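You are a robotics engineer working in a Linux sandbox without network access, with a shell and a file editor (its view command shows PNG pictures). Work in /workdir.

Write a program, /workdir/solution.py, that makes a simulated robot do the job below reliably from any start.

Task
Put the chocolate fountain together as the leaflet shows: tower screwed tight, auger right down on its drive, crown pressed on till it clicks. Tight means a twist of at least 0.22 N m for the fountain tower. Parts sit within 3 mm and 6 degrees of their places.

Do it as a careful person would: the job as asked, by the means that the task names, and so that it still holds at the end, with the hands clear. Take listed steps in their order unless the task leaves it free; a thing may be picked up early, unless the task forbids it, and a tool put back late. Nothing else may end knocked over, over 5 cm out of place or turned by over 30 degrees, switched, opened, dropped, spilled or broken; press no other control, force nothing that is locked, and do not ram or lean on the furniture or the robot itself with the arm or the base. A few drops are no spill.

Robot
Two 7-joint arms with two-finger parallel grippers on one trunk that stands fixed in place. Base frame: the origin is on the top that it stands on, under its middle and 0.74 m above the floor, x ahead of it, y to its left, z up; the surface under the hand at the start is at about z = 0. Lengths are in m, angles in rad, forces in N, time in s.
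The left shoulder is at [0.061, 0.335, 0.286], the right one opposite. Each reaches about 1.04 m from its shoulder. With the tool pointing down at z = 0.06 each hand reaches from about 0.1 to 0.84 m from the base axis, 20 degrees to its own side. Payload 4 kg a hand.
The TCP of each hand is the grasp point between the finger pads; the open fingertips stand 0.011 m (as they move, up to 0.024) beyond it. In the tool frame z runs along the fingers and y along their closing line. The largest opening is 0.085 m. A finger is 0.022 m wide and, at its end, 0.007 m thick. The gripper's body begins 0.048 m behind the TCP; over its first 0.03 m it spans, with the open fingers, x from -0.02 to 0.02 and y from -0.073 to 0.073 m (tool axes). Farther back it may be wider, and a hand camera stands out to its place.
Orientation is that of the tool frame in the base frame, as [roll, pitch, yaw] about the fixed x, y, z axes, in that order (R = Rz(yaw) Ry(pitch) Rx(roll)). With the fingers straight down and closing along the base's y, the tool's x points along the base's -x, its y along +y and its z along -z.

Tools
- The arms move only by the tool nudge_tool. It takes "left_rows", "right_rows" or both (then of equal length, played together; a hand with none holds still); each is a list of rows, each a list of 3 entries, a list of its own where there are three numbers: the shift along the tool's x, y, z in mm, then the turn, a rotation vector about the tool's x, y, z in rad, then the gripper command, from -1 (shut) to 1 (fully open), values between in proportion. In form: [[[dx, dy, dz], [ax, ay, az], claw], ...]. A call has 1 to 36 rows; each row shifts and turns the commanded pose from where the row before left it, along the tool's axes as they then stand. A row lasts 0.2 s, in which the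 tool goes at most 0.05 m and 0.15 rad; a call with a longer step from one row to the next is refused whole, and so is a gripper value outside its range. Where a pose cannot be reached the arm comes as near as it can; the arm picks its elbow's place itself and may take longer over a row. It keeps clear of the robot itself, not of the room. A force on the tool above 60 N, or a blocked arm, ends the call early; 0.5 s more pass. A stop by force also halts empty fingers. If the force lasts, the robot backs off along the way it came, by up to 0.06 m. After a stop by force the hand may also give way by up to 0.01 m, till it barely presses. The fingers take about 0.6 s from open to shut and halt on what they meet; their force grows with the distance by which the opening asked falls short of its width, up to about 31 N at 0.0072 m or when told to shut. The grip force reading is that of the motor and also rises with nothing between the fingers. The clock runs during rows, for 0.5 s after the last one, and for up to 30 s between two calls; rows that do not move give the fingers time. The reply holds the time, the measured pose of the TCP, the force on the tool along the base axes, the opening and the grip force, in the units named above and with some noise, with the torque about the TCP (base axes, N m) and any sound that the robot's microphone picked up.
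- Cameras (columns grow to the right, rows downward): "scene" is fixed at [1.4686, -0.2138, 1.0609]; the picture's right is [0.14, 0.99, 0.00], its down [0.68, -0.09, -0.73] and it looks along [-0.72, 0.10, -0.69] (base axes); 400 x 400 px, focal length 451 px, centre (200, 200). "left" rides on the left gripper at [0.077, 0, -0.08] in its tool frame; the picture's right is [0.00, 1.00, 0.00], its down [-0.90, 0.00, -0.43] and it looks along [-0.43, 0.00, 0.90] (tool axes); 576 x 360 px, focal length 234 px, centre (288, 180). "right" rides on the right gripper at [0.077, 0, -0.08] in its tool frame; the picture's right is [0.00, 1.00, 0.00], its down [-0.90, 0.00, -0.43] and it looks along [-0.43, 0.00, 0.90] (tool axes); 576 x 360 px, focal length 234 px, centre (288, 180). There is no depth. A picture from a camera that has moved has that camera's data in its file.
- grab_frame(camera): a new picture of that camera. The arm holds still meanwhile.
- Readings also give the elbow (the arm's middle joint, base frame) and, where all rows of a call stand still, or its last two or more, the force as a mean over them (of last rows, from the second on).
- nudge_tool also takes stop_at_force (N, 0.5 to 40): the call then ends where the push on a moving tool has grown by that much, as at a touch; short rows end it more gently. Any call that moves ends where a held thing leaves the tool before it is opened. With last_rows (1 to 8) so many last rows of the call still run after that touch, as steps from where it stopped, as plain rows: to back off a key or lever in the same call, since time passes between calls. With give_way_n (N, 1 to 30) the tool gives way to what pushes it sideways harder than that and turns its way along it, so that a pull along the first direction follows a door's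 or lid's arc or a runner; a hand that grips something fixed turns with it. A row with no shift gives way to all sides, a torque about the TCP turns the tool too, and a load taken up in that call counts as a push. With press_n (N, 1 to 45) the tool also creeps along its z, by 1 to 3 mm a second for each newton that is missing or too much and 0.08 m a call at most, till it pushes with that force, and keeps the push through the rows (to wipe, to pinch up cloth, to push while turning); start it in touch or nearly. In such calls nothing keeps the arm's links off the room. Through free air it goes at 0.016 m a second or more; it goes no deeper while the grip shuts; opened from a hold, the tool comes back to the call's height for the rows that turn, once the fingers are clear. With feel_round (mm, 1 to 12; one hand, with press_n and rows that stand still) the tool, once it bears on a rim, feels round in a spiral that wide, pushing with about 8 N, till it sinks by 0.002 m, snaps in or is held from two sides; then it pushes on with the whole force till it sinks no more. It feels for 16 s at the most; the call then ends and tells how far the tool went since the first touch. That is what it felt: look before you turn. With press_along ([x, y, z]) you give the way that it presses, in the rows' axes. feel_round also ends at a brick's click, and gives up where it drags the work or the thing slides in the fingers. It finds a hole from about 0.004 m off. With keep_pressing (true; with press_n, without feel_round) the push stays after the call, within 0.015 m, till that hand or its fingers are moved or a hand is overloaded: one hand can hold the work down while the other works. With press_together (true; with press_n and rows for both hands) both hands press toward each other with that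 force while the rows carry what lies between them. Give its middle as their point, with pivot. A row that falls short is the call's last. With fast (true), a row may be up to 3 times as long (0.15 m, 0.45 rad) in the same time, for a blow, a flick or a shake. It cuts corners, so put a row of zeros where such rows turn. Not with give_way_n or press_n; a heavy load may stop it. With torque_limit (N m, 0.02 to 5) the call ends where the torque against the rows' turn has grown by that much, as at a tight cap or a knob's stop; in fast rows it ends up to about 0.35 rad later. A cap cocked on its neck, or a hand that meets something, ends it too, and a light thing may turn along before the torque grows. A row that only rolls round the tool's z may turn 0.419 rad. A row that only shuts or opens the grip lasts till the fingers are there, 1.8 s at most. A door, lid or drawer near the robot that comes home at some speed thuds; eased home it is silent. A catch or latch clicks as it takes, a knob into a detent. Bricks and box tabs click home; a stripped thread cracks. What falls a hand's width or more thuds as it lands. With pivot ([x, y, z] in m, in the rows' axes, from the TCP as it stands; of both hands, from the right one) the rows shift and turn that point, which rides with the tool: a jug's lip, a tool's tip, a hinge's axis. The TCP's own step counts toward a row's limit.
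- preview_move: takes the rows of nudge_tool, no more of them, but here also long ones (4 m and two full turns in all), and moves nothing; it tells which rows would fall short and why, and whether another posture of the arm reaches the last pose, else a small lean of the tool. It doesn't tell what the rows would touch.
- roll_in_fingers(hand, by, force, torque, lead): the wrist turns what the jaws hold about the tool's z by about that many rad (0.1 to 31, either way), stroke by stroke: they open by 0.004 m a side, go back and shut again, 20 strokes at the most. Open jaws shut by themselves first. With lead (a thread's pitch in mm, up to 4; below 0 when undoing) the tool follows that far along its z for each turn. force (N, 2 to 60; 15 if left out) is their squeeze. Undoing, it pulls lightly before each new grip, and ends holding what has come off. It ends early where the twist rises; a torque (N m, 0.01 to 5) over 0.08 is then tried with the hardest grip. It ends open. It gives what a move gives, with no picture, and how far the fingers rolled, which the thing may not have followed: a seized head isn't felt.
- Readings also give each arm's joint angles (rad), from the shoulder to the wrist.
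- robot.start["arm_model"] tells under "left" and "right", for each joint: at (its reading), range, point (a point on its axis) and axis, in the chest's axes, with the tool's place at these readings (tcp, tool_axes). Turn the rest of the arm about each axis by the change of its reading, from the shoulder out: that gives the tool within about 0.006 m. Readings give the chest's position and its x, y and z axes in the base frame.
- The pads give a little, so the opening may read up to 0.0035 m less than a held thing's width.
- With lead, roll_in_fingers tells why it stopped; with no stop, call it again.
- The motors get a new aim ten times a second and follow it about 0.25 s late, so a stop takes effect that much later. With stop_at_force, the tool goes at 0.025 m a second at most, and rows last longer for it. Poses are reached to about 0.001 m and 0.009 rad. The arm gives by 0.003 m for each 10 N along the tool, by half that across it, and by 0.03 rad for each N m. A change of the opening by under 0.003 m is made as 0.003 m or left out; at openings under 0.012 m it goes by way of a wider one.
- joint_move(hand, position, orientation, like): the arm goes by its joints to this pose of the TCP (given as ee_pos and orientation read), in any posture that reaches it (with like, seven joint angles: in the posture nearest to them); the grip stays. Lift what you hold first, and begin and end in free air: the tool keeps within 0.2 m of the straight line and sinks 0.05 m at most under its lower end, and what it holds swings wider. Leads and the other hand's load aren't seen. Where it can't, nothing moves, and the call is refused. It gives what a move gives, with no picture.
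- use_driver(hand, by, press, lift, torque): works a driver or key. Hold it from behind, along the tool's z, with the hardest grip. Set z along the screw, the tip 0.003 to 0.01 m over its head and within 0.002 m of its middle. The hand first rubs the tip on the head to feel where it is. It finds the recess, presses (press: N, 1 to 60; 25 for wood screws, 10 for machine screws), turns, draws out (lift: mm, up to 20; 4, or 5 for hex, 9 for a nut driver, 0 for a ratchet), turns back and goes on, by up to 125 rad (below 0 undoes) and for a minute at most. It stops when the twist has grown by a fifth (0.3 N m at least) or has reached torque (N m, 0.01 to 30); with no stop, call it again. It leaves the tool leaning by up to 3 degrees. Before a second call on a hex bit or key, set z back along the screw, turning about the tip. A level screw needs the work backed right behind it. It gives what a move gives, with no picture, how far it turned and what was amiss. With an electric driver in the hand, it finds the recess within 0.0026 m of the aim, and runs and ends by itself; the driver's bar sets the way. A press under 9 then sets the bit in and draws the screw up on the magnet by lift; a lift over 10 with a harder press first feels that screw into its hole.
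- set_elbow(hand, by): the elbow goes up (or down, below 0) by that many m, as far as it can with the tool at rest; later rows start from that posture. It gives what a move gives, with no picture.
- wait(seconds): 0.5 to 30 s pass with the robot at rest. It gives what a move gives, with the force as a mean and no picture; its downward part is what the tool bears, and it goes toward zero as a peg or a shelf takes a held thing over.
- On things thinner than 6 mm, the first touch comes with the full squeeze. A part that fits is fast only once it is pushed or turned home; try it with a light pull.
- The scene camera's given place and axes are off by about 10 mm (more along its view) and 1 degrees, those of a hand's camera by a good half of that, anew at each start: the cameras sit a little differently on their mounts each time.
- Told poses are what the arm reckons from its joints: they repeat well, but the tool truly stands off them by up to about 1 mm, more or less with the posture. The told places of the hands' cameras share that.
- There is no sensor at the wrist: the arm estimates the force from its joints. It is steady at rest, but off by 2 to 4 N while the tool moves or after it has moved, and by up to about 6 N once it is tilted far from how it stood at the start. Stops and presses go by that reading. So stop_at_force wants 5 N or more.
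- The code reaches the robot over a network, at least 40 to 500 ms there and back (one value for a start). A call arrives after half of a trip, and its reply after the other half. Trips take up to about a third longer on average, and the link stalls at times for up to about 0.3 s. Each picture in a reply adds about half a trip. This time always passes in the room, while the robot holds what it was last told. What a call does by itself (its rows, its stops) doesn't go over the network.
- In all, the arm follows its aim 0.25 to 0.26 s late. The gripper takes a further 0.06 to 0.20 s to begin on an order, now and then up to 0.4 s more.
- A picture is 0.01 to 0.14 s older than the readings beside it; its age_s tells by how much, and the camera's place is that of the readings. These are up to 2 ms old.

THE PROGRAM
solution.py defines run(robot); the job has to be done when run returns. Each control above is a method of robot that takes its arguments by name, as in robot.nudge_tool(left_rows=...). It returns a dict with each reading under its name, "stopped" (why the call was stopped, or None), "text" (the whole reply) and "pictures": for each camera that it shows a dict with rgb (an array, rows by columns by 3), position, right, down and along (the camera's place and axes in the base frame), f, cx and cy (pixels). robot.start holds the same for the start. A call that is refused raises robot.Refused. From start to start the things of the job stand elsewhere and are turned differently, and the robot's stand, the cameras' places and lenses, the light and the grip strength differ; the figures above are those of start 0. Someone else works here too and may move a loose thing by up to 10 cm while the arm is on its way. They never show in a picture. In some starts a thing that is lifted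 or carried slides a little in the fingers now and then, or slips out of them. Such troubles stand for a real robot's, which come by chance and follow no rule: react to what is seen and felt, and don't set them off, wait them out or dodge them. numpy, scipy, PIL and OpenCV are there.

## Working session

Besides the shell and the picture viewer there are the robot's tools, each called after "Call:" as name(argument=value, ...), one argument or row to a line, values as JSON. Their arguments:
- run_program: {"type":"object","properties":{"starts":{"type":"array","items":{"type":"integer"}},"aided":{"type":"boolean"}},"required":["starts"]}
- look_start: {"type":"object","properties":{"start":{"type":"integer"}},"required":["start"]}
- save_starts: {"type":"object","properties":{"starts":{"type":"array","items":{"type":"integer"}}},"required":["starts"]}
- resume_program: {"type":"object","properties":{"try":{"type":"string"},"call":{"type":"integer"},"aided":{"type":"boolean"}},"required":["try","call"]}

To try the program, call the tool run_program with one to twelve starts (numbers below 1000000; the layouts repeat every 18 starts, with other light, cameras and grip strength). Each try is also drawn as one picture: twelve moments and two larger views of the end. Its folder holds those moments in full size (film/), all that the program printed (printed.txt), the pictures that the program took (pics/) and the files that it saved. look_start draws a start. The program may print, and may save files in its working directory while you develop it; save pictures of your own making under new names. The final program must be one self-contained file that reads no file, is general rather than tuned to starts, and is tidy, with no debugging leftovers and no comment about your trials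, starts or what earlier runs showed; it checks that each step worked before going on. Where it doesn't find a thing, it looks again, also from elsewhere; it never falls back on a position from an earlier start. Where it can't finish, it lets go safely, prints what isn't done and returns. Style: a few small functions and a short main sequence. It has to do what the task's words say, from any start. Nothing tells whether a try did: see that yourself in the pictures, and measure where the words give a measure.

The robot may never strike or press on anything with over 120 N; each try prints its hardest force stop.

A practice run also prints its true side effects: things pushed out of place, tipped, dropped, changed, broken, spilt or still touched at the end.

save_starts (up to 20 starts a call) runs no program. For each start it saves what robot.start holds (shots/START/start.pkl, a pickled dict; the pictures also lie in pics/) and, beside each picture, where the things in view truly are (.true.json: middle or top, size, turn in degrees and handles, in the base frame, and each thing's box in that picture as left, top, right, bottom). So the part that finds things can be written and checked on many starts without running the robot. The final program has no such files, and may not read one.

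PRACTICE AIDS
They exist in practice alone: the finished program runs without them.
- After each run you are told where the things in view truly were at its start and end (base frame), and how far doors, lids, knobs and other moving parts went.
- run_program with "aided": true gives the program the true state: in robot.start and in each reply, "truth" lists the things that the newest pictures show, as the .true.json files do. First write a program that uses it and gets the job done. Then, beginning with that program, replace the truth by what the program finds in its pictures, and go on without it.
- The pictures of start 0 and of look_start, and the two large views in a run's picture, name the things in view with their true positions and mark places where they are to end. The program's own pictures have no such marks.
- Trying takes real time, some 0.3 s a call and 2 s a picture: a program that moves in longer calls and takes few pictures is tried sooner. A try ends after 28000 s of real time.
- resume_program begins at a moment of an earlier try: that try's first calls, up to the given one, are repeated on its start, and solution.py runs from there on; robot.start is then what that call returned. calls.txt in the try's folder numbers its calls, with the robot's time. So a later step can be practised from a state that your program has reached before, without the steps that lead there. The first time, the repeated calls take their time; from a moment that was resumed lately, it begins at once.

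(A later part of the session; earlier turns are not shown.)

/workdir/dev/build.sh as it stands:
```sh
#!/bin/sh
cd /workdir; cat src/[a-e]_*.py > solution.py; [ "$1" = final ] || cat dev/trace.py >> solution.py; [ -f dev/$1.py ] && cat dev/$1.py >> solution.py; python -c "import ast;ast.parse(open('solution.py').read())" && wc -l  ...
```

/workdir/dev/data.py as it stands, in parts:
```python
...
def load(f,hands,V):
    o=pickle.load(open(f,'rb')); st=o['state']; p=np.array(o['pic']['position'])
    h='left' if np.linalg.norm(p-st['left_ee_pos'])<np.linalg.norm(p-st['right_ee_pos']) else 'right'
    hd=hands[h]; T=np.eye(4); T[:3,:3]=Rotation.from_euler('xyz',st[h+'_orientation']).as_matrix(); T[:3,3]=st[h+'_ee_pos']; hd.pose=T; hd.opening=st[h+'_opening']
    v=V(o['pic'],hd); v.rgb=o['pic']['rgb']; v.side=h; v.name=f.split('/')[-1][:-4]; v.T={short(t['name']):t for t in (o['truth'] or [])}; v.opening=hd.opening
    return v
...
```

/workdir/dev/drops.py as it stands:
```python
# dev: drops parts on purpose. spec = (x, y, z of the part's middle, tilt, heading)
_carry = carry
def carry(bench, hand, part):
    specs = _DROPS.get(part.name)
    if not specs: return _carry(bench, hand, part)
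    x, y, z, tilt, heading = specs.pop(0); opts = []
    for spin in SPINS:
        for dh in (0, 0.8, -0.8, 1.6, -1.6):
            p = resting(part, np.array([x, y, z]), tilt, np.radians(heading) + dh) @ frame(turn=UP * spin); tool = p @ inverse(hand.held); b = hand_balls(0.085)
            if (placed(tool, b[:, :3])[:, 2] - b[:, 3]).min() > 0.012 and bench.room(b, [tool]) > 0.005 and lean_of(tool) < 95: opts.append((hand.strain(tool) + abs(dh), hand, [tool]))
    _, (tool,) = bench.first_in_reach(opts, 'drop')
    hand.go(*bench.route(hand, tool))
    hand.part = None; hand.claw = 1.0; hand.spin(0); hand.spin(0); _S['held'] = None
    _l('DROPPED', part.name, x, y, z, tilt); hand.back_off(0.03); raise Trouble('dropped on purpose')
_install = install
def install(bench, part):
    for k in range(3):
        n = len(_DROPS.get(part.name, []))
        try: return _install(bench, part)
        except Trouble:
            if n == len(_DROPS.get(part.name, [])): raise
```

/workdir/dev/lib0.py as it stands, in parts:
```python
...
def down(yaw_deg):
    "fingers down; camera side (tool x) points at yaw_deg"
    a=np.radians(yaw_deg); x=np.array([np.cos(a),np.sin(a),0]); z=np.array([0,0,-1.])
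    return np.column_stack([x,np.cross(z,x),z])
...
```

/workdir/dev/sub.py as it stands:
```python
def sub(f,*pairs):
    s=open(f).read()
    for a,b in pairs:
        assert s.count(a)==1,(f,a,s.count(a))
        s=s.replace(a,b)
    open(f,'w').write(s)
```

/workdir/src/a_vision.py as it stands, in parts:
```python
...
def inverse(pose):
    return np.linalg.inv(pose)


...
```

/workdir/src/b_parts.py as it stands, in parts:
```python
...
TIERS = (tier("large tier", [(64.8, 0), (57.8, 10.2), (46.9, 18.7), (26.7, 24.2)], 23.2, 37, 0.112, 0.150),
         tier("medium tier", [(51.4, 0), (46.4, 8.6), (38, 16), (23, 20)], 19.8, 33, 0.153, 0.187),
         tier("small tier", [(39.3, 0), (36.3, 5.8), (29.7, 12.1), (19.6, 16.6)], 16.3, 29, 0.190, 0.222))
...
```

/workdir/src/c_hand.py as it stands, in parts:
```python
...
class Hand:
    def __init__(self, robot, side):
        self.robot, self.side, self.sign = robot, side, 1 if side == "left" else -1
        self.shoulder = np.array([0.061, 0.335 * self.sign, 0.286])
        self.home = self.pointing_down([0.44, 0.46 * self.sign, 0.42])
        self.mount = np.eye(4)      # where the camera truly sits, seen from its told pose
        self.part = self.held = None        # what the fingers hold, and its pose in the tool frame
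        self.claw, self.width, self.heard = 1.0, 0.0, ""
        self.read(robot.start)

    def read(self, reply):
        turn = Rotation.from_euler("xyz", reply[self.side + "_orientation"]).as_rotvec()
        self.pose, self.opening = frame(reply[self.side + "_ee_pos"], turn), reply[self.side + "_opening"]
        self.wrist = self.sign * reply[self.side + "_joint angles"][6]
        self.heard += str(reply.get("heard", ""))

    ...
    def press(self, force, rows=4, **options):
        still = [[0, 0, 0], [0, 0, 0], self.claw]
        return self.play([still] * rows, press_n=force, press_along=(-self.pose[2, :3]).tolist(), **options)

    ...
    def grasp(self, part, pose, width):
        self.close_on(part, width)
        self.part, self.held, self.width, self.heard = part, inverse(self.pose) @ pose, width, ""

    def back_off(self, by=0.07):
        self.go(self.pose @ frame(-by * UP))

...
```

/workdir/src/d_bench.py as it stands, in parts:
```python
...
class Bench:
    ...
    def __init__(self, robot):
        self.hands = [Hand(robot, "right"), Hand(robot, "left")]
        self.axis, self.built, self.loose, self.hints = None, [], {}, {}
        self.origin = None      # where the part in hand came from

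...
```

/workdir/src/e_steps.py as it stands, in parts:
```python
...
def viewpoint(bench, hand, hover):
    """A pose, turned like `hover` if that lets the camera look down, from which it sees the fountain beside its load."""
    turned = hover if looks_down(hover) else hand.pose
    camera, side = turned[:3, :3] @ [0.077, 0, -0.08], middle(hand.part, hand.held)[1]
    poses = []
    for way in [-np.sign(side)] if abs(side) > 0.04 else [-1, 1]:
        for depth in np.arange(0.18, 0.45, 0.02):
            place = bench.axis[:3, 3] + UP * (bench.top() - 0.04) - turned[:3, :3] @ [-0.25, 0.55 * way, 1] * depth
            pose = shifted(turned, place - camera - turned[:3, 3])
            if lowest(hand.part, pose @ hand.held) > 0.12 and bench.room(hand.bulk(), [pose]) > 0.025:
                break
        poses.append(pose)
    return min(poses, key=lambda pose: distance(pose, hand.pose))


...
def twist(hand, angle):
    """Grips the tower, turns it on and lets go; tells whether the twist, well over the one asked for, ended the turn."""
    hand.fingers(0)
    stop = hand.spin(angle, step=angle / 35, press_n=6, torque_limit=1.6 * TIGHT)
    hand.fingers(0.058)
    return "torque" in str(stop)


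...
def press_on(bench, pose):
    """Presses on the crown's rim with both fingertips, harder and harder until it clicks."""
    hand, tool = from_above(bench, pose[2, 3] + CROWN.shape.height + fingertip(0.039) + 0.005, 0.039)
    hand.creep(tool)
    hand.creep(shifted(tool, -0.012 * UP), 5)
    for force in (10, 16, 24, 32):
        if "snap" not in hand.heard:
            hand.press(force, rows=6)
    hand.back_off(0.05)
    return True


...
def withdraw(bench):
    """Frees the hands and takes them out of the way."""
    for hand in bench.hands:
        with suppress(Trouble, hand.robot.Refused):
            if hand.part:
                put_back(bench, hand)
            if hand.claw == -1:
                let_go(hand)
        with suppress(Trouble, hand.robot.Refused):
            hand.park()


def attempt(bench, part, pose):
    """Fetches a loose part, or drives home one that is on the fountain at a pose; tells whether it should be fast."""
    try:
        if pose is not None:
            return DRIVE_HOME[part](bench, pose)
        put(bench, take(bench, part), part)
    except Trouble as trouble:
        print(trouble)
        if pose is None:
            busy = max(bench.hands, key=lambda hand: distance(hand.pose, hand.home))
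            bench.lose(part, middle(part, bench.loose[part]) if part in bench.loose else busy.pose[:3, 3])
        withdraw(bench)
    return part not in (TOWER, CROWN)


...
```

```bash
cd /workdir; grep -v "^ *[0-9]* *#\| look p\|MOVED\|track_f" runs/022_start113/log.txt | cut -c1-150
```

```text
 548 scan crown 0.39 (350.6,50.6,8.0) t0.0 ERR(0.6,1.6,-0.0) tt0 [3.4s]
 562 study crown (351.0,50.3,8.0) t0.0 ERR(1.0,1.3,-0.0) tt0 ['0.40', '0.42', '0.43', '0.37'] [6.1s]
 573 choose_grip crown right lean 0 x-head 101 [0.6s]
 594 close_look (350.1,49.9,8.0) t0.0 ERR(0.1,0.9,0.0) tt0 0.66 0.52 0.65 [1.4s]
 607 DROPPED crown 0.22 0.12 0.15 0
 608 TROUBLE in put dropped on purpose
 620 scan crown 0.41 (220.7,121.5,8.0) t0.0 ERR(0.7,0.5,-0.0) tt0 [2.9s]
 628 study crown (220.6,121.4,8.0) t0.0 ERR(0.6,0.4,-0.0) tt0 ['0.38', '0.42', '0.43', '0.41'] [6.8s]
 639 choose_grip crown right lean 0 x-head 61 [0.7s]
 660 close_look (219.6,121.5,8.0) t0.0 ERR(-0.4,0.5,0.0) tt0 0.67 0.48 0.67 [1.5s]
 673 DROPPED crown 0.25 0.1 0.28 3
 674 TROUBLE in put dropped on purpose
 685 scan crown 0.43 (251.6,99.7,8.0) t0.0 ERR(1.6,0.7,-0.0) tt0 [3.3s]
 693 study crown (251.6,99.7,8.0) t0.0 ERR(1.6,0.7,-0.0) tt0 ['0.42', '0.41', '0.42', '0.41'] [6.7s]
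 704 choose_grip crown right lean 0 x-head 54 [0.6s]
 723 close_look (250.4,100.1,8.0) t0.0 ERR(0.4,1.1,-0.0) tt0 0.64 0.51 0.66 [1.4s]
 736 DROPPED crown 0.3 0.03 0.28 6
 737 TROUBLE in put dropped on purpose
 748 scan crown 0.40 (303.2,28.9,8.0) t0.0 ERR(1.2,-0.1,-0.0) tt0 [3.6s]
 756 study crown (303.0,28.9,8.0) t0.0 ERR(1.0,-0.1,-0.0) tt0 ['0.40', '0.42', '0.38', '0.43'] [6.4s]
 767 choose_grip crown right lean 0 x-head 110 [0.6s]
 787 close_look (302.0,29.2,8.0) t0.0 ERR(0.0,0.2,0.0) tt0 0.55 0.52 0.61 [1.5s]
 800 DROPPED crown 0.25 0.12 0.03 65
 800 TROUBLE in put dropped on purpose
 813 scan crown 0.19 (113.7,116.4,8.0) t0.0 ERR(-126.3,24.4,-7.0) tt79 [3.6s]
 813 scan crown 0.48 (234.5,105.9,28.1) t81.0 ERR(1.7,1.0,0.4) tt79 [13.2s]
 837 study crown (233.5,105.5,28.1) t81.0 ERR(1.0,0.7,0.4) tt79 ['0.50', '0.52', '0.48', '0.53'] [6.0s]
 837 choose_grip crown left lean 18 x-head -65 [0.5s]
 857 close_look (232.4,105.0,28.1) t81.0 ERR(-0.0,0.3,0.4) tt79 0.63 0.51 0.59 [1.5s]
 871 DROPPED crown 0.45 0.15 0.03 65
 872 TROUBLE in put dropped on purpose
 886 scan crown 0.18 (128.9,110.3,8.0) t0.0 ERR(-295.1,-53.7,1.0) tt79 [3.0s]
 886 scan crown 0.56 (424.6,149.5,20.1) t81.0 ERR(1.3,0.3,0.4) tt79 [11.9s]
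 908 study crown (424.1,149.8,20.1) t81.0 ERR(1.2,0.6,0.4) tt79 ['0.55', '0.59', '0.55', '0.55'] [6.3s]
 908 choose_grip crown left lean 18 x-head 91 [0.5s]
 930 close_look (423.4,150.2,20.1) t81.0 ERR(0.4,1.0,0.4) tt79 0.51 0.50 0.32 [1.4s]
 944 measure_held (-21.7,-0.2,31.5) ax(88.5,-0.8,-46.5) ERR(0.8,0.7,0.4) tt7 0.50 0.32 0.72 [1.4s]
 949 measure_held (-21.6,-0.1,30.9) ax(89.0,-0.6,-45.6) ERR(0.7,1.1,1.3) tt0 0.72 0.59 0.67 [1.4s]
 955 lower True (443.9,-86.9,227.9) t0.1 [0.0s]
 957 on_fountain crown (443.1,-86.9,228.5) t0.0 ERR(-0.9,0.1,1.5) tt0 0.58 0.60 0.62 [5.5s]
 982 on_fountain crown (444.0,-87.4,226.3) t0.0 ERR(0.0,0.6,0.3) tt0 0.62 0.59 0.60 [5.4s]
 982 install crown DONE [0.226, 0.256] [126.1s]
```

```bash
cd /workdir && sed -i 's/    x, y, z, tilt, heading = specs.pop(0); opts = \[\]/    x, y, z, tilt, heading = specs.pop(0); opts = []\n    if x is None: x, y = bench.origin[:2, 3]/; s/for dh in (0, 0.8, -0.8, 1.6, -1.6)/for dh in (0, 0.8, -0.8, 1.6, -1.6, 2.4, -2.4, 3.1)/; s/hand.strain(tool) + abs(dh)/hand.strain(tool) + 0.3 * abs(dh)/' dev/drops.py && cp dev/drops.py dev/drop2.py && cat >> dev/drop2.py <<'EOF'
_DROPS = {}
_cal = calibrate
def calibrate(bench, hand):
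    _cal(bench, hand)
    if _S['T']['tower']['tilt'] > 45: _DROPS.update({'large tier': [(None, 0, 0.05, 148, 0)], 'small tier': [(None, 0, 0.05, 148, 0)]})
    else: _DROPS.update({'medium tier': [(None, 0, 0.05, 148, 0)], 'tower': [(None, 0, 0.12, 10, 0)], 'basin': [(None, 0, 0.15, 8, 0)]})
EOF
dev/build.sh drop2
```

```text
1297 solution.py
```

Call:
run_program(
  starts=[130,133],
  aided=true,
)

```text
start 130: the program ran to its end; ended at 897 s after 348 calls; force stops 0; side effects: none; picture: runs/023_start130/film.png
truly, at the start (base frame, m): chocolate fountain base middle [0.446, -0.087, 0.051], turned -161.0 degrees; fountain basin middle [0.697, -0.301, 0.029], turned 4.0 degrees; fountain auger middle [0.113, 0.108, 0.093], turned 135.0 degrees; large fountain tier middle [0.357, 0.094, 0.027], turned 43.0 degrees; medium fountain tier middle [0.277, 0.251, 0.024], turned -58.0 degrees; small fountain tier middle [0.254, -0.02, 0.023], turned 135.0 degrees; fountain tower middle [0.179, 0.031, 0.032], turned -168.0 degrees; fountain crown middle [0.203, 0.116, 0.023], turned 135.0 degrees; basin board middle [0.651, -0.264, 0.004], turned 149.0 degrees; fountain parts board middle [0.248, 0.093, 0.011], turned 135.0 degrees; fountain leaflet middle [0.408, -0.474, 0.133], turned 146.0 degrees
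truly, at the end (base frame, m): chocolate fountain base middle [0.447, -0.087, 0.051], turned -161.0 degrees; fountain basin middle [0.446, -0.087, 0.093], turned 0.0 degrees; fountain auger middle [0.447, -0.087, 0.175], turned 126.0 degrees; large fountain tier middle [0.447, -0.088, 0.131], turned 58.0 degrees; medium fountain tier middle [0.446, -0.087, 0.17], turned -44.0 degrees; small fountain tier middle [0.447, -0.088, 0.205], turned 156.0 degrees; fountain tower middle [0.447, -0.087, 0.156], turned 68.0 degrees; fountain crown middle [0.447, -0.087, 0.241], turned 120.0 degrees; fountain leaflet middle [0.408, -0.474, 0.133], turned 146.0 degrees
no hand reaches drop
no hand reaches drop
The fountain is put together.

start 133: the program ran to its end; ended at 743 s after 370 calls; force stops 0; side effects: cf basin was dropped, not set down; cf tower was dropped, not set down; picture: runs/023_start133/film.png
truly, at the start (base frame, m): chocolate fountain base middle [0.496, -0.038, 0.051], turned 156.0 degrees; fountain basin middle [0.657, -0.257, 0.029], turned 146.0 degrees; fountain auger middle [0.117, 0.117, 0.093], turned 135.0 degrees; large fountain tier middle [0.393, 0.111, 0.025], turned 134.0 degrees; medium fountain tier middle [0.255, 0.272, 0.022], turned -152.0 degrees; small fountain tier middle [0.233, -0.04, 0.023], turned -164.0 degrees; fountain tower middle [0.18, 0.06, 0.088], turned 135.0 degrees; fountain crown middle [0.206, 0.125, 0.023], turned 135.0 degrees; fountain parts board middle [0.251, 0.103, 0.011], turned 135.0 degrees
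truly, at the end (base frame, m): chocolate fountain base middle [0.496, -0.038, 0.051], turned 156.0 degrees; fountain basin middle [0.497, -0.038, 0.093], turned -177.0 degrees; fountain auger middle [0.496, -0.038, 0.175], turned 127.0 degrees; large fountain tier middle [0.496, -0.038, 0.131], turned 134.0 degrees; medium fountain tier middle [0.496, -0.038, 0.17], turned -133.0 degrees; small fountain tier middle [0.496, -0.038, 0.205], turned -129.0 degrees; fountain tower middle [0.496, -0.038, 0.156], turned 63.0 degrees; fountain crown middle [0.496, -0.038, 0.241], turned 119.0 degrees; fountain leaflet middle [0.415, -0.472, 0.133], turned 131.0 degrees
dropped on purpose
dropped on purpose
no hand reaches drop
The fountain is put together.
```

```bash
cd /workdir; for r in 130 133; do grep -v "^ *[0-9]* *#\| look p\|MOVED\|track_f\|spot_base\|measure_held\|twist\|on_fountain\|lower" runs/023_start$r/log.txt | cut -c1-130; echo; done
```

```text
  56 fit_mount left (-0.9,-2.6,4.5) (-3.9,4.7,-7.9) ERR(0.5,-1.6,-0.5) tt0 ['0.77', '0.76', '0.92', '0.81', '0.78'] [0.1s]
 102 fit_mount right (-3.1,-3.1,11.3) (-4.5,-6.6,-7.6) ERR(0.5,-0.7,-0.5) tt0 ['0.76', '0.77', '0.71', '0.79', '0.80', '0.94'] [0.
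 118 scan large tier 0.47 (357.3,93.4,8.0) t0.0 ERR(0.3,-0.6,-0.5) tt0 [0.9s]
 118 scan medium tier 0.45 (276.0,251.4,3.2) t5.8 ERR(0.2,1.6,-4.4) tt8 [0.9s]
 118 scan small tier 0.35 (253.6,-20.5,8.0) t0.0 ERR(-0.4,-0.5,-0.5) tt0 [0.8s]
 118 scan auger 0.31 (114.7,106.5,8.0) t0.0 ERR(1.7,-1.5,-0.0) tt0 [2.7s]
 118 scan crown 0.43 (203.0,114.4,8.0) t0.0 ERR(-0.0,-1.6,-0.0) tt0 [3.2s]
 144 scan basin 0.37 (697.3,-301.7,8.0) t0.0 ERR(0.3,-0.7,-0.5) tt0 [1.1s]
 144 scan large tier 0.48 (357.9,93.8,8.0) t0.0 ERR(0.9,-0.2,-0.5) tt0 [0.8s]
 144 scan crown 0.17 (353.0,-360.2,8.0) t0.0 ERR(150.0,-476.2,-0.0) tt0 [2.6s]
 144 choose_grip basin right lean 18 x-head 50 [0.2s]
 169 close_look (697.5,-301.1,8.0) t0.0 ERR(0.5,-0.1,-0.5) tt0 0.82 0.33 0.81 [0.6s]
 196 install basin DONE [0.072, 0.113] [27.2s]
 213 scan large tier 0.47 (357.2,93.6,8.0) t0.0 ERR(0.2,-0.4,-0.5) tt0 [0.9s]
 213 scan medium tier 0.45 (276.1,251.1,3.4) t6.4 ERR(0.1,1.7,-4.2) tt8 [0.9s]
 213 scan small tier 0.38 (253.7,-20.3,8.0) t0.0 ERR(-0.3,-0.3,-0.5) tt0 [0.9s]
 213 scan auger 0.31 (114.5,106.7,8.0) t0.0 ERR(1.5,-1.3,-0.0) tt0 [2.4s]
 213 scan crown 0.42 (202.9,114.9,8.0) t0.0 ERR(-0.1,-1.1,-0.0) tt0 [2.9s]
 213 scan tower 0.38 (256.7,45.6,39.1) t95.0 ERR(-0.3,-1.9,0.1) tt95 [18.1s]
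 250 study tower (256.5,45.8,39.1) t95.0 ERR(-0.3,-2.2,0.1) tt95 ['0.40', '0.40', '0.36', '0.39'] [1.1s]
 250 choose_grip tower left lean 15 x-head 13 [0.7s]
 269 close_look (256.9,46.9,39.1) t95.0 ERR(0.0,-1.2,0.1) tt95 0.74 0.45 0.73 [0.6s]
 452 install tower DONE [0.076, 0.236] [35.5s]
 452 choose_grip auger right lean 0 x-head 66 [0.7s]
 464 close_look (114.3,109.2,8.0) t0.0 ERR(1.3,1.2,-0.0) tt0 0.68 0.63 0.68 [1.2s]
 467 close_look (114.1,109.3,8.0) t0.0 ERR(1.1,1.3,-0.0) tt0 0.66 0.59 0.64 [1.2s]
 502 install auger DONE [0.09, 0.26] [9.5s]
 508 choose_grip large tier left lean 68 x-head -111 [0.2s]
 531 close_look (357.2,93.1,8.0) t0.0 ERR(0.2,-0.9,-0.5) tt0 0.89 0.47 0.82 [0.6s]
 539 TROUBLE in put no hand reaches drop
 566 scan medium tier 0.43 (275.0,250.4,5.6) t6.5 ERR(-0.7,0.8,-2.0) tt8 [0.9s]
 566 scan small tier 0.46 (253.4,-20.5,8.0) t0.0 ERR(-0.6,-0.5,-0.5) tt0 [0.9s]
 566 scan crown 0.43 (203.2,115.6,8.0) t0.0 ERR(0.2,-0.4,-0.0) tt0 [3.8s]
 566 scan large tier 0.47 (357.1,93.3,8.0) t0.0 ERR(-0.9,-0.7,-0.5) tt0 [1.0s]
 580 study large tier (357.2,93.3,8.0) t0.0 ERR(-0.8,-0.7,-0.5) tt0 ['0.44', '0.46', '0.42', '0.49'] [0.2s]
 580 choose_grip large tier left lean 68 x-head -117 [0.2s]
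 599 close_look (357.3,92.6,8.0) t0.0 ERR(-0.7,-1.4,-0.5) tt0 0.89 0.47 0.84 [0.5s]
 634 install large tier DONE [0.112, 0.149] [12.6s]
 634 choose_grip medium tier left lean 74 x-head -113 [0.3s]
 653 close_look (274.9,248.0,6.7) t8.2 ERR(-0.4,-1.3,-1.0) tt8 0.82 0.30 0.43 [0.5s]
 683 install medium tier DONE [0.153, 0.186] [2.9s]
 683 choose_grip small tier left lean 68 x-head -127 [0.2s]
 701 close_look (253.7,-21.1,8.0) t0.0 ERR(-0.3,-1.1,-0.5) tt0 0.90 0.40 0.86 [0.5s]
 708 TROUBLE in put no hand reaches drop
 735 scan crown 0.41 (202.8,115.7,8.0) t0.0 ERR(-0.2,-0.3,-0.0) tt0 [2.6s]
 735 scan small tier 0.47 (254.2,-20.7,8.0) t0.0 ERR(0.2,-0.7,-0.5) tt0 [0.8s]
 746 study small tier (254.2,-20.7,8.0) t0.0 ERR(0.2,-0.7,-0.5) tt0 ['0.45', '0.46', '0.43', '0.48'] [0.9s]
 752 choose_grip small tier left lean 68 x-head -129 [0.2s]
 775 close_look (253.4,-21.4,8.0) t0.0 ERR(-0.6,-1.4,-0.5) tt0 0.90 0.43 0.88 [0.5s]
 803 install small tier DONE [0.19, 0.219] [9.4s]
 814 choose_grip crown right lean 0 x-head 58 [0.6s]
 837 close_look (202.8,115.9,8.0) t0.0 ERR(-0.2,-0.1,0.0) tt0 0.69 0.52 0.67 [1.5s]
 886 install crown DONE [0.226, 0.256] [16.7s]

  44 fit_mount left (-7.9,-0.8,-5.1) (-12.7,7.9,-8.6) ERR(-0.4,-0.4,-0.5) tt0 ['0.79', '0.76', '0.84', '0.82', '0.81'] [0.1s]
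  80 fit_mount right (2.0,-2.7,0.0) (6.5,1.8,0.8) ERR(-0.3,0.5,-0.5) tt0 ['0.77', '0.75', '0.75', '0.81', '0.77', '0.93'] [0.1s]
  92 scan large tier 0.46 (390.4,111.0,7.6) t5.6 ERR(-0.9,0.2,1.0) tt6 [0.9s]
  92 scan medium tier 0.43 (254.5,272.5,4.9) t5.4 ERR(-0.3,2.0,-0.7) tt6 [0.9s]
  92 scan small tier 0.42 (232.7,-39.1,8.0) t0.0 ERR(-0.3,0.9,-0.5) tt0 [0.8s]
  92 scan tower 0.47 (180.1,60.1,8.0) t0.0 ERR(0.1,0.1,-0.0) tt0 [0.9s]
  92 scan auger 0.36 (116.7,116.6,8.0) t0.0 ERR(-0.3,-0.4,-0.0) tt0 [2.4s]
  92 scan crown 0.41 (205.3,125.5,8.0) t0.0 ERR(-0.7,0.5,-0.0) tt0 [2.8s]
 113 scan basin 0.43 (656.7,-255.7,8.0) t0.0 ERR(-0.3,1.3,-0.5) tt0 [1.1s]
 113 scan large tier 0.18 (405.5,-349.1,8.0) t0.0 ERR(12.5,-460.1,1.5) tt6 [0.7s]
 113 scan small tier 0.19 (392.0,-345.9,8.0) t0.0 ERR(159.0,-305.9,-0.5) tt0 [0.7s]
 113 scan crown 0.23 (390.4,-347.5,8.0) t0.0 ERR(184.4,-472.5,-0.0) tt0 [2.7s]
 113 choose_grip basin right lean 18 x-head 51 [0.3s]
 136 close_look (656.6,-255.5,8.0) t0.0 ERR(-0.4,1.5,-0.5) tt0 0.78 0.36 0.73 [0.6s]
 146 DROPPED basin 0.6566322051655971 -0.25545905607174135 0.15 8
 147 TROUBLE in put dropped on purpose
 158 scan large tier 0.44 (390.1,112.5,5.3) t5.7 ERR(-1.1,1.7,-1.3) tt6 [0.9s]
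 158 scan small tier 0.20 (383.8,-364.7,8.0) t0.0 ERR(150.8,-324.7,-0.5) tt0 [0.9s]
 158 scan crown 0.18 (391.8,-350.1,8.0) t0.0 ERR(185.8,-475.1,-0.0) tt0 [3.1s]
 158 scan basin 0.44 (651.9,-251.3,8.0) t0.0 ERR(-0.1,0.7,-0.5) tt0 [1.2s]
 173 study basin (651.9,-251.3,8.0) t0.0 ERR(-0.1,0.7,-0.5) tt0 ['0.45', '0.40', '0.45', '0.41'] [0.2s]
 173 choose_grip basin right lean 18 x-head 52 [0.2s]
 187 close_look (652.2,-251.1,8.0) t0.0 ERR(0.2,0.9,-0.5) tt0 0.78 0.35 0.75 [0.6s]
 208 install basin DONE [0.072, 0.113] [39.8s]
 208 choose_grip tower right lean 0 x-head 102 [0.7s]
 219 close_look (180.5,61.3,8.0) t0.0 ERR(0.5,1.3,-0.0) tt0 0.71 0.51 0.72 [0.6s]
 229 DROPPED tower 0.18050131798693236 0.06127961768185046 0.12 10
 230 TROUBLE in put dropped on purpose
 242 scan large tier 0.46 (391.3,111.8,6.0) t4.9 ERR(-0.1,0.8,-0.6) tt6 [0.9s]
 242 scan medium tier 0.30 (254.9,273.9,8.0) t0.0 ERR(-0.1,1.9,2.5) tt6 [0.9s]
 242 scan small tier 0.42 (233.1,-38.9,8.0) t0.0 ERR(0.1,1.1,-0.5) tt0 [0.8s]
 242 scan auger 0.30 (117.0,116.5,8.0) t0.0 ERR(-0.0,-0.5,-0.0) tt0 [2.5s]
 242 scan crown 0.40 (205.2,125.8,8.0) t0.0 ERR(-0.8,0.8,-0.0) tt0 [2.9s]
 242 scan tower 0.49 (173.4,68.0,8.0) t0.0 ERR(0.4,-0.0,-0.0) tt0 [0.9s]
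 255 study tower (173.3,68.0,8.0) t0.0 ERR(0.4,-0.0,-0.0) tt0 ['0.41', '0.49', '0.42', '0.56'] [1.1s]
 262 choose_grip tower right lean 0 x-head 106 [0.8s]
 276 close_look (173.2,69.1,8.0) t0.0 ERR(0.2,1.1,-0.0) tt0 0.69 0.48 0.69 [0.6s]
 440 install tower DONE [0.076, 0.236] [18.0s]
 440 choose_grip auger right lean 0 x-head 68 [0.8s]
 449 close_look (116.7,117.7,8.0) t0.0 ERR(-0.3,0.7,-0.0) tt0 0.65 0.64 0.62 [1.4s]
 479 install auger DONE [0.09, 0.26] [8.2s]
 484 choose_grip large tier left lean 69 x-head -90 [0.2s]
 504 close_look (390.7,110.2,7.9) t6.0 ERR(-0.4,-0.3,1.3) tt6 0.87 0.45 0.41 [0.5s]
 528 install large tier DONE [0.112, 0.149] [3.1s]
 528 choose_grip medium tier left lean 73 x-head -119 [0.2s]
 545 close_look (254.2,269.6,5.8) t6.7 ERR(-0.3,-0.5,0.2) tt6 0.86 0.40 0.46 [0.5s]
 547 close_look (254.3,269.6,5.9) t6.6 ERR(-0.2,-0.6,0.3) tt6 0.88 0.47 0.45 [0.5s]
 552 TROUBLE in put no hand reaches drop
 574 scan small tier 0.46 (232.4,-38.9,8.0) t0.0 ERR(-0.6,1.1,-0.5) tt0 [0.7s]
 574 scan crown 0.41 (205.5,126.0,8.0) t0.0 ERR(-0.5,1.0,-0.0) tt0 [2.9s]
 574 scan medium tier 0.46 (254.2,271.3,4.2) t5.9 ERR(-1.0,0.8,-1.4) tt6 [0.8s]
 583 study medium tier (254.3,270.9,5.6) t6.8 ERR(-0.8,0.7,-0.0) tt6 ['0.46', '0.44', '0.45', '0.45'] [0.8s]
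 583 choose_grip medium tier left lean 75 x-head -116 [0.2s]
 600 close_look (255.4,269.7,5.6) t6.5 ERR(-0.0,-0.5,-0.0) tt6 0.86 0.44 0.46 [0.6s]
 624 install medium tier DONE [0.153, 0.186] [11.1s]
 624 choose_grip small tier left lean 68 x-head -133 [0.2s]
 640 close_look (233.0,-39.9,8.0) t0.0 ERR(-0.0,0.1,-0.5) tt0 0.92 0.49 0.84 [0.5s]
 662 install small tier DONE [0.19, 0.219] [2.9s]
 673 choose_grip crown right lean 0 x-head 58 [0.7s]
 693 close_look (205.8,126.0,8.0) t0.0 ERR(-0.2,1.0,0.0) tt0 0.65 0.50 0.65 [1.5s]
 734 install crown DONE [0.226, 0.256] [16.0s]
```

```bash
cd /workdir && for d in runs/019_* runs/020_* runs/02[1-3]_*; do echo -n "$(basename $d): "; grep "  #" $d/log.txt | grep -v preview | grep -o "\(press_n': [0-9]*\|stop_at_force': [0-9]*\)\?[^{]* \(snap\|click\|thud\|crack\)[a-z, ]*$" | awk '{print $1,$2,$NF}' | sed "s/'//g" | tr '\n' ';' | cut -c1-150; echo; done; awk 'length>120{print FILENAME": "FNR}' src/*.py; python -m pyflakes solution.py 2>&1 | head -5
```

```text
019_start11: 523 #225 thud;press_n: 10} snap;

019_start12: press_n: 10} snap;

019_start14: press_n: 10} snap;

019_start17: stop_at_force: 5} snap;

019_start6: press_n: 10} snap;

019_start9: press_n: 10} snap;

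020_start108: press_n: 10} snap;

020_start109: press_n: 10} snap;

020_start110: stop_at_force: 5} snap;

020_start111: 332 #177 thud;press_n: 10} snap;

020_start112: stop_at_force: 5} snap;

020_start113: 451 #231 thud;534 #272 thud;

020_start115: press_n: 10} snap;

020_start116: press_n: 10} snap;

020_start118: press_n: 10} snap;

020_start121: stop_at_force: 5} snap;

020_start123: press_n: 10} snap;

020_start124: press_n: 10} snap;

021_start113: press_n: 10} snap;

022_start113: 546 #7 thud;606 #32 thud;672 #62 thud;735 #92 thud;press_n: 10} snap;

023_start130: press_n: 10} snap;

023_start133: 228 #132 thud;press_n: 16} snap;

src/e_steps.py: 142
src/e_steps.py: 262
python3.13: No module named pyflakes
```

```bash
cd /workdir && python - <<'EOF'
exec(open('dev/sub.py').read())
sub('src/e_steps.py',
('''        if "snap" not in hand.heard:
            hand.press(force, rows=6)
    hand.back_off(0.05)
    return True
''','''        if not any(each.clicked for each in bench.hands):
            hand.press(force, rows=6)
    hand.back_off(0.05)
    return any(each.clicked for each in bench.hands)
'''),
('''    except Trouble as trouble:
        print(trouble)''','''    except (Trouble, bench.robot.Refused) as trouble:
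        print(trouble)'''),
('hand.robot.Refused):\n            if hand.part','bench.robot.Refused):\n            if hand.part'),
('hand.robot.Refused):\n            hand.park','bench.robot.Refused):\n            hand.park'),
('"""A pose, turned like `hover` if that lets the camera look down, from which it sees the fountain beside its load."""',
 '"""A pose from which the camera sees the fountain beside the load; turned like `hover` if that looks down."""'),
('"""Grips the tower, turns it on and lets go; tells whether the twist, well over the one asked for, ended the turn."""',
 '"""Grips the tower, turns it on and lets go; tells whether a twist well over the one asked for ended the turn."""'))
sub('src/c_hand.py',
('self.claw, self.width, self.heard = 1.0, 0.0, ""','self.claw, self.width, self.clicked = 1.0, 0.0, False'),
('self.heard += str(reply.get("heard", ""))','self.clicked |= "snap" in str(reply.get("heard"))'),
('self.part, self.held, self.width, self.heard = part, inverse(self.pose) @ pose, width, ""','self.part, self.held, self.width = part, inverse(self.pose) @ pose, width'))
sub('src/d_bench.py',
('self.hands = [Hand(robot, "right"), Hand(robot, "left")]','self.robot, self.hands = robot, [Hand(robot, "right"), Hand(robot, "left")]'))
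EOF
cp dev/drops.py dev/drop2.py && cat >> dev/drop2.py <<'EOF'
_DROPS = {}
_cal = calibrate
def calibrate(bench, hand):
    _cal(bench, hand)
    if hand.side == 'right': _DROPS[TIERS[int(round(_S['T']['base']['yaw'])) % 3].name] = [(None, 0, 0.125, 142, 0)]
EOF
dev/build.sh drop2; awk 'length>120{print FILENAME": "FNR}' src/*.py; for s in 0 1 2 3 4 5 6 7 8 9 10 11 12 13 14 15 16 17; do python - <<EOF
import json,glob
f=glob.glob('shots/$s/pics/*scene*.true.json')
if f:
    t=json.load(open(f[0])); t=t['things'] if isinstance(t,dict) else t
    print($s,[int(round(x['yaw']))%3 for x in t if 'base' in x['name']],end='; ')
EOF
done
```

```text
1296 solution.py
0 [1]; 1 [2]; 2 [2]; 3 [1]; 4 [1]; 5 [2]; 6 [0]; 7 [0]; 8 [0]; 9 [2]; 10 [0]; 11 [1]; 12 [2]; 13 [1]; 14 [2]; 15 [2]; 16 [2]; 17 [1]; 
```

Call:
run_program(
  starts=[144,145,150,152,159,155],
  aided=true,
)

```text
start 144: the program ran to its end; ended at 892 s after 413 calls; force stops 0; side effects: none; picture: runs/024_start144/film.png
truly, at the start (base frame, m): chocolate fountain base middle [0.433, -0.094, 0.051], turned 127.0 degrees; fountain basin middle [0.697, -0.305, 0.029], turned 166.0 degrees; fountain auger middle [0.11, 0.093, 0.093], turned 143.0 degrees; large fountain tier middle [0.363, 0.113, 0.027], turned 163.0 degrees; medium fountain tier middle [0.23, 0.248, 0.024], turned -90.0 degrees; small fountain tier middle [0.244, -0.025, 0.023], turned 71.0 degrees; fountain tower middle [0.181, 0.047, 0.088], turned 143.0 degrees; fountain crown middle [0.197, 0.115, 0.023], turned 143.0 degrees
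truly, at the end (base frame, m): chocolate fountain base middle [0.433, -0.094, 0.051], turned 127.0 degrees; fountain basin middle [0.433, -0.094, 0.093], turned 173.0 degrees; fountain auger middle [0.433, -0.094, 0.175], turned 126.0 degrees; large fountain tier middle [0.433, -0.093, 0.131], turned 170.0 degrees; medium fountain tier middle [0.433, -0.094, 0.17], turned -24.0 degrees; small fountain tier middle [0.434, -0.094, 0.205], turned 103.0 degrees; fountain tower middle [0.433, -0.094, 0.156], turned 113.0 degrees; fountain crown middle [0.433, -0.094, 0.241], turned 125.0 degrees; fountain leaflet middle [0.467, -0.501, 0.133], turned 142.0 degrees
dropped on purpose
the medium tier slipped out of the fingers
the small tier slipped out of the fingers
the small tier slipped out of the fingers
The fountain is put together.

start 145: the program ran to its end; ended at 692 s after 307 calls; force stops 0; side effects: none; picture: runs/024_start145/film.png
truly, at the start (base frame, m): chocolate fountain base middle [0.502, -0.04, 0.051], turned -145.0 degrees; fountain basin middle [0.664, -0.313, 0.029], turned 33.0 degrees; fountain auger middle [0.117, 0.117, 0.093], turned 135.0 degrees; large fountain tier middle [0.336, 0.091, 0.027], turned 135.0 degrees; medium fountain tier middle [0.288, 0.265, 0.023], turned -102.0 degrees; small fountain tier middle [0.258, -0.011, 0.023], turned 135.0 degrees; fountain tower middle [0.18, 0.06, 0.088], turned 135.0 degrees; fountain crown middle [0.206, 0.125, 0.023], turned 135.0 degrees; fountain parts board middle [0.251, 0.103, 0.011], turned 135.0 degrees
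truly, at the end (base frame, m): chocolate fountain base middle [0.503, -0.038, 0.051], turned -145.0 degrees; fountain basin middle [0.503, -0.038, 0.093], turned 71.0 degrees; fountain auger middle [0.502, -0.038, 0.175], turned 128.0 degrees; large fountain tier middle [0.501, -0.038, 0.131], turned 160.0 degrees; medium fountain tier middle [0.502, -0.038, 0.17], turned -87.0 degrees; small fountain tier middle [0.503, -0.038, 0.205], turned 34.0 degrees; fountain tower middle [0.503, -0.038, 0.156], turned 100.0 degrees; fountain crown middle [0.503, -0.038, 0.241], turned 120.0 degrees; fountain leaflet middle [0.411, -0.458, 0.133], turned 127.0 degrees
dropped on purpose
The fountain is put together.

start 150: the program ran to its end; ended at 694 s after 327 calls; force stops 0; side effects: none; picture: runs/024_start150/film.png
truly, at the start (base frame, m): chocolate fountain base middle [0.464, -0.098, 0.051], turned 36.0 degrees; fountain basin middle [0.668, -0.268, 0.029], turned 52.0 degrees; fountain auger middle [0.117, 0.117, 0.093], turned 135.0 degrees; large fountain tier middle [0.377, 0.131, 0.027], turned -117.0 degrees; medium fountain tier middle [0.235, 0.273, 0.022], turned -6.0 degrees; small fountain tier middle [0.258, -0.011, 0.023], turned 135.0 degrees; fountain tower middle [0.18, 0.06, 0.088], turned 135.0 degrees; fountain crown middle [0.206, 0.125, 0.023], turned 135.0 degrees; fountain parts board middle [0.251, 0.103, 0.011], turned 135.0 degrees; basin board middle [0.623, -0.26, 0.004], turned 132.0 degrees
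truly, at the end (base frame, m): chocolate fountain base middle [0.464, -0.098, 0.051], turned 36.0 degrees; fountain basin middle [0.465, -0.098, 0.093], turned 59.0 degrees; fountain auger middle [0.464, -0.098, 0.175], turned 120.0 degrees; large fountain tier middle [0.464, -0.098, 0.131], turned -130.0 degrees; medium fountain tier middle [0.464, -0.099, 0.17], turned 2.0 degrees; small fountain tier middle [0.464, -0.098, 0.205], turned 166.0 degrees; fountain tower middle [0.464, -0.098, 0.156], turned 112.0 degrees; fountain crown middle [0.464, -0.098, 0.241], turned 132.0 degrees; fountain leaflet middle [0.466, -0.475, 0.133], turned 140.0 degrees
dropped on purpose
The fountain is put together.

start 152: the program ran to its end; ended at 825 s after 347 calls; force stops 0; side effects: none; picture: runs/024_start152/film.png
truly, at the start (base frame, m): chocolate fountain base middle [0.47, -0.053, 0.051], turned -159.0 degrees; fountain basin middle [0.686, -0.307, 0.029], turned -92.0 degrees; fountain auger middle [0.117, 0.117, 0.093], turned 135.0 degrees; large fountain tier middle [0.336, 0.091, 0.027], turned 135.0 degrees; medium fountain tier middle [0.266, 0.221, 0.025], turned 135.0 degrees; small fountain tier middle [0.23, -0.03, 0.023], turned 14.0 degrees; fountain tower middle [0.18, 0.06, 0.088], turned 135.0 degrees; fountain crown middle [0.206, 0.125, 0.023], turned 135.0 degrees; fountain parts board middle [0.251, 0.103, 0.011], turned 135.0 degrees; basin board middle [0.638, -0.28, 0.004], turned 139.0 degrees
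truly, at the end (base frame, m): chocolate fountain base middle [0.47, -0.053, 0.051], turned -159.0 degrees; fountain basin middle [0.47, -0.052, 0.093], turned -74.0 degrees; fountain auger middle [0.47, -0.053, 0.175], turned 132.0 degrees; large fountain tier middle [0.47, -0.054, 0.131], turned -139.0 degrees; medium fountain tier middle [0.47, -0.053, 0.17], turned 166.0 degrees; small fountain tier middle [0.47, -0.053, 0.205], turned 50.0 degrees; fountain tower middle [0.47, -0.053, 0.156], turned 107.0 degrees; fountain crown middle [0.47, -0.053, 0.241], turned 118.0 degrees; fountain leaflet middle [0.43, -0.467, 0.133], turned 126.0 degrees
dropped on purpose
the large tier does not sit right in the fingers
The fountain is put together.

start 159: the program ran to its end; ended at 709 s after 370 calls; force stops 0; side effects: none; picture: runs/024_start159/film.png
truly, at the start (base frame, m): chocolate fountain base middle [0.487, -0.066, 0.051], turned 38.0 degrees; fountain basin middle [0.658, -0.305, 0.029], turned -69.0 degrees; fountain auger middle [0.117, 0.117, 0.093], turned 135.0 degrees; large fountain tier middle [0.398, 0.136, 0.026], turned 2.0 degrees; medium fountain tier middle [0.275, 0.284, 0.021], turned 9.0 degrees; small fountain tier middle [0.245, -0.016, 0.023], turned -85.0 degrees; fountain tower middle [0.18, 0.06, 0.088], turned 135.0 degrees; fountain crown middle [0.206, 0.125, 0.023], turned 135.0 degrees; fountain parts board middle [0.251, 0.103, 0.011], turned 135.0 degrees
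truly, at the end (base frame, m): chocolate fountain base middle [0.487, -0.066, 0.051], turned 38.0 degrees; fountain basin middle [0.488, -0.066, 0.093], turned -49.0 degrees; fountain auger middle [0.487, -0.066, 0.175], turned 125.0 degrees; large fountain tier middle [0.487, -0.066, 0.131], turned 15.0 degrees; medium fountain tier middle [0.487, -0.066, 0.17], turned 24.0 degrees; small fountain tier middle [0.245, 0.029, 0.032], turned 161.0 degrees; fountain tower middle [0.487, -0.066, 0.156], turned 115.0 degrees; fountain crown middle [0.206, 0.125, 0.023], turned 135.0 degrees; fountain leaflet middle [0.426, -0.434, 0.133], turned 138.0 degrees
dropped on purpose
Stopped: the small tier is nowhere to be seen. Not done: small tier, crown

start 155: the program ran to its end; ended at 915 s after 353 calls; force stops 0; side effects: none; picture: runs/024_start155/film.png
truly, at the start (base frame, m): chocolate fountain base middle [0.46, -0.022, 0.051], turned 28.0 degrees; fountain basin middle [0.673, -0.22, 0.029], turned 102.0 degrees; fountain auger middle [0.117, 0.179, 0.093], turned 136.0 degrees; large fountain tier middle [0.387, 0.197, 0.027], turned 166.0 degrees; medium fountain tier middle [0.218, 0.333, 0.022], turned 7.0 degrees; small fountain tier middle [0.261, 0.055, 0.023], turned 136.0 degrees; fountain tower middle [0.182, 0.124, 0.088], turned 136.0 degrees; fountain crown middle [0.206, 0.19, 0.023], turned 136.0 degrees; fountain parts board middle [0.252, 0.168, 0.011], turned 136.0 degrees; fountain leaflet middle [0.438, -0.375, 0.133], turned 132.0 degrees; basin board middle [0.637, -0.208, 0.004], turned 138.0 degrees
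truly, at the end (base frame, m): chocolate fountain base middle [0.46, -0.022, 0.051], turned 28.0 degrees; fountain basin middle [0.459, -0.021, 0.093], turned 114.0 degrees; fountain auger middle [0.46, -0.022, 0.175], turned 135.0 degrees; large fountain tier middle [0.46, -0.021, 0.131], turned 166.0 degrees; medium fountain tier middle [0.46, -0.021, 0.17], turned -93.0 degrees; small fountain tier middle [0.46, -0.022, 0.205], turned 156.0 degrees; fountain tower middle [0.46, -0.022, 0.156], turned 107.0 degrees; fountain crown middle [0.46, -0.022, 0.241], turned 119.0 degrees; fountain leaflet middle [0.438, -0.375, 0.133], turned 132.0 degrees
dropped on purpose
The fountain is put together.
```

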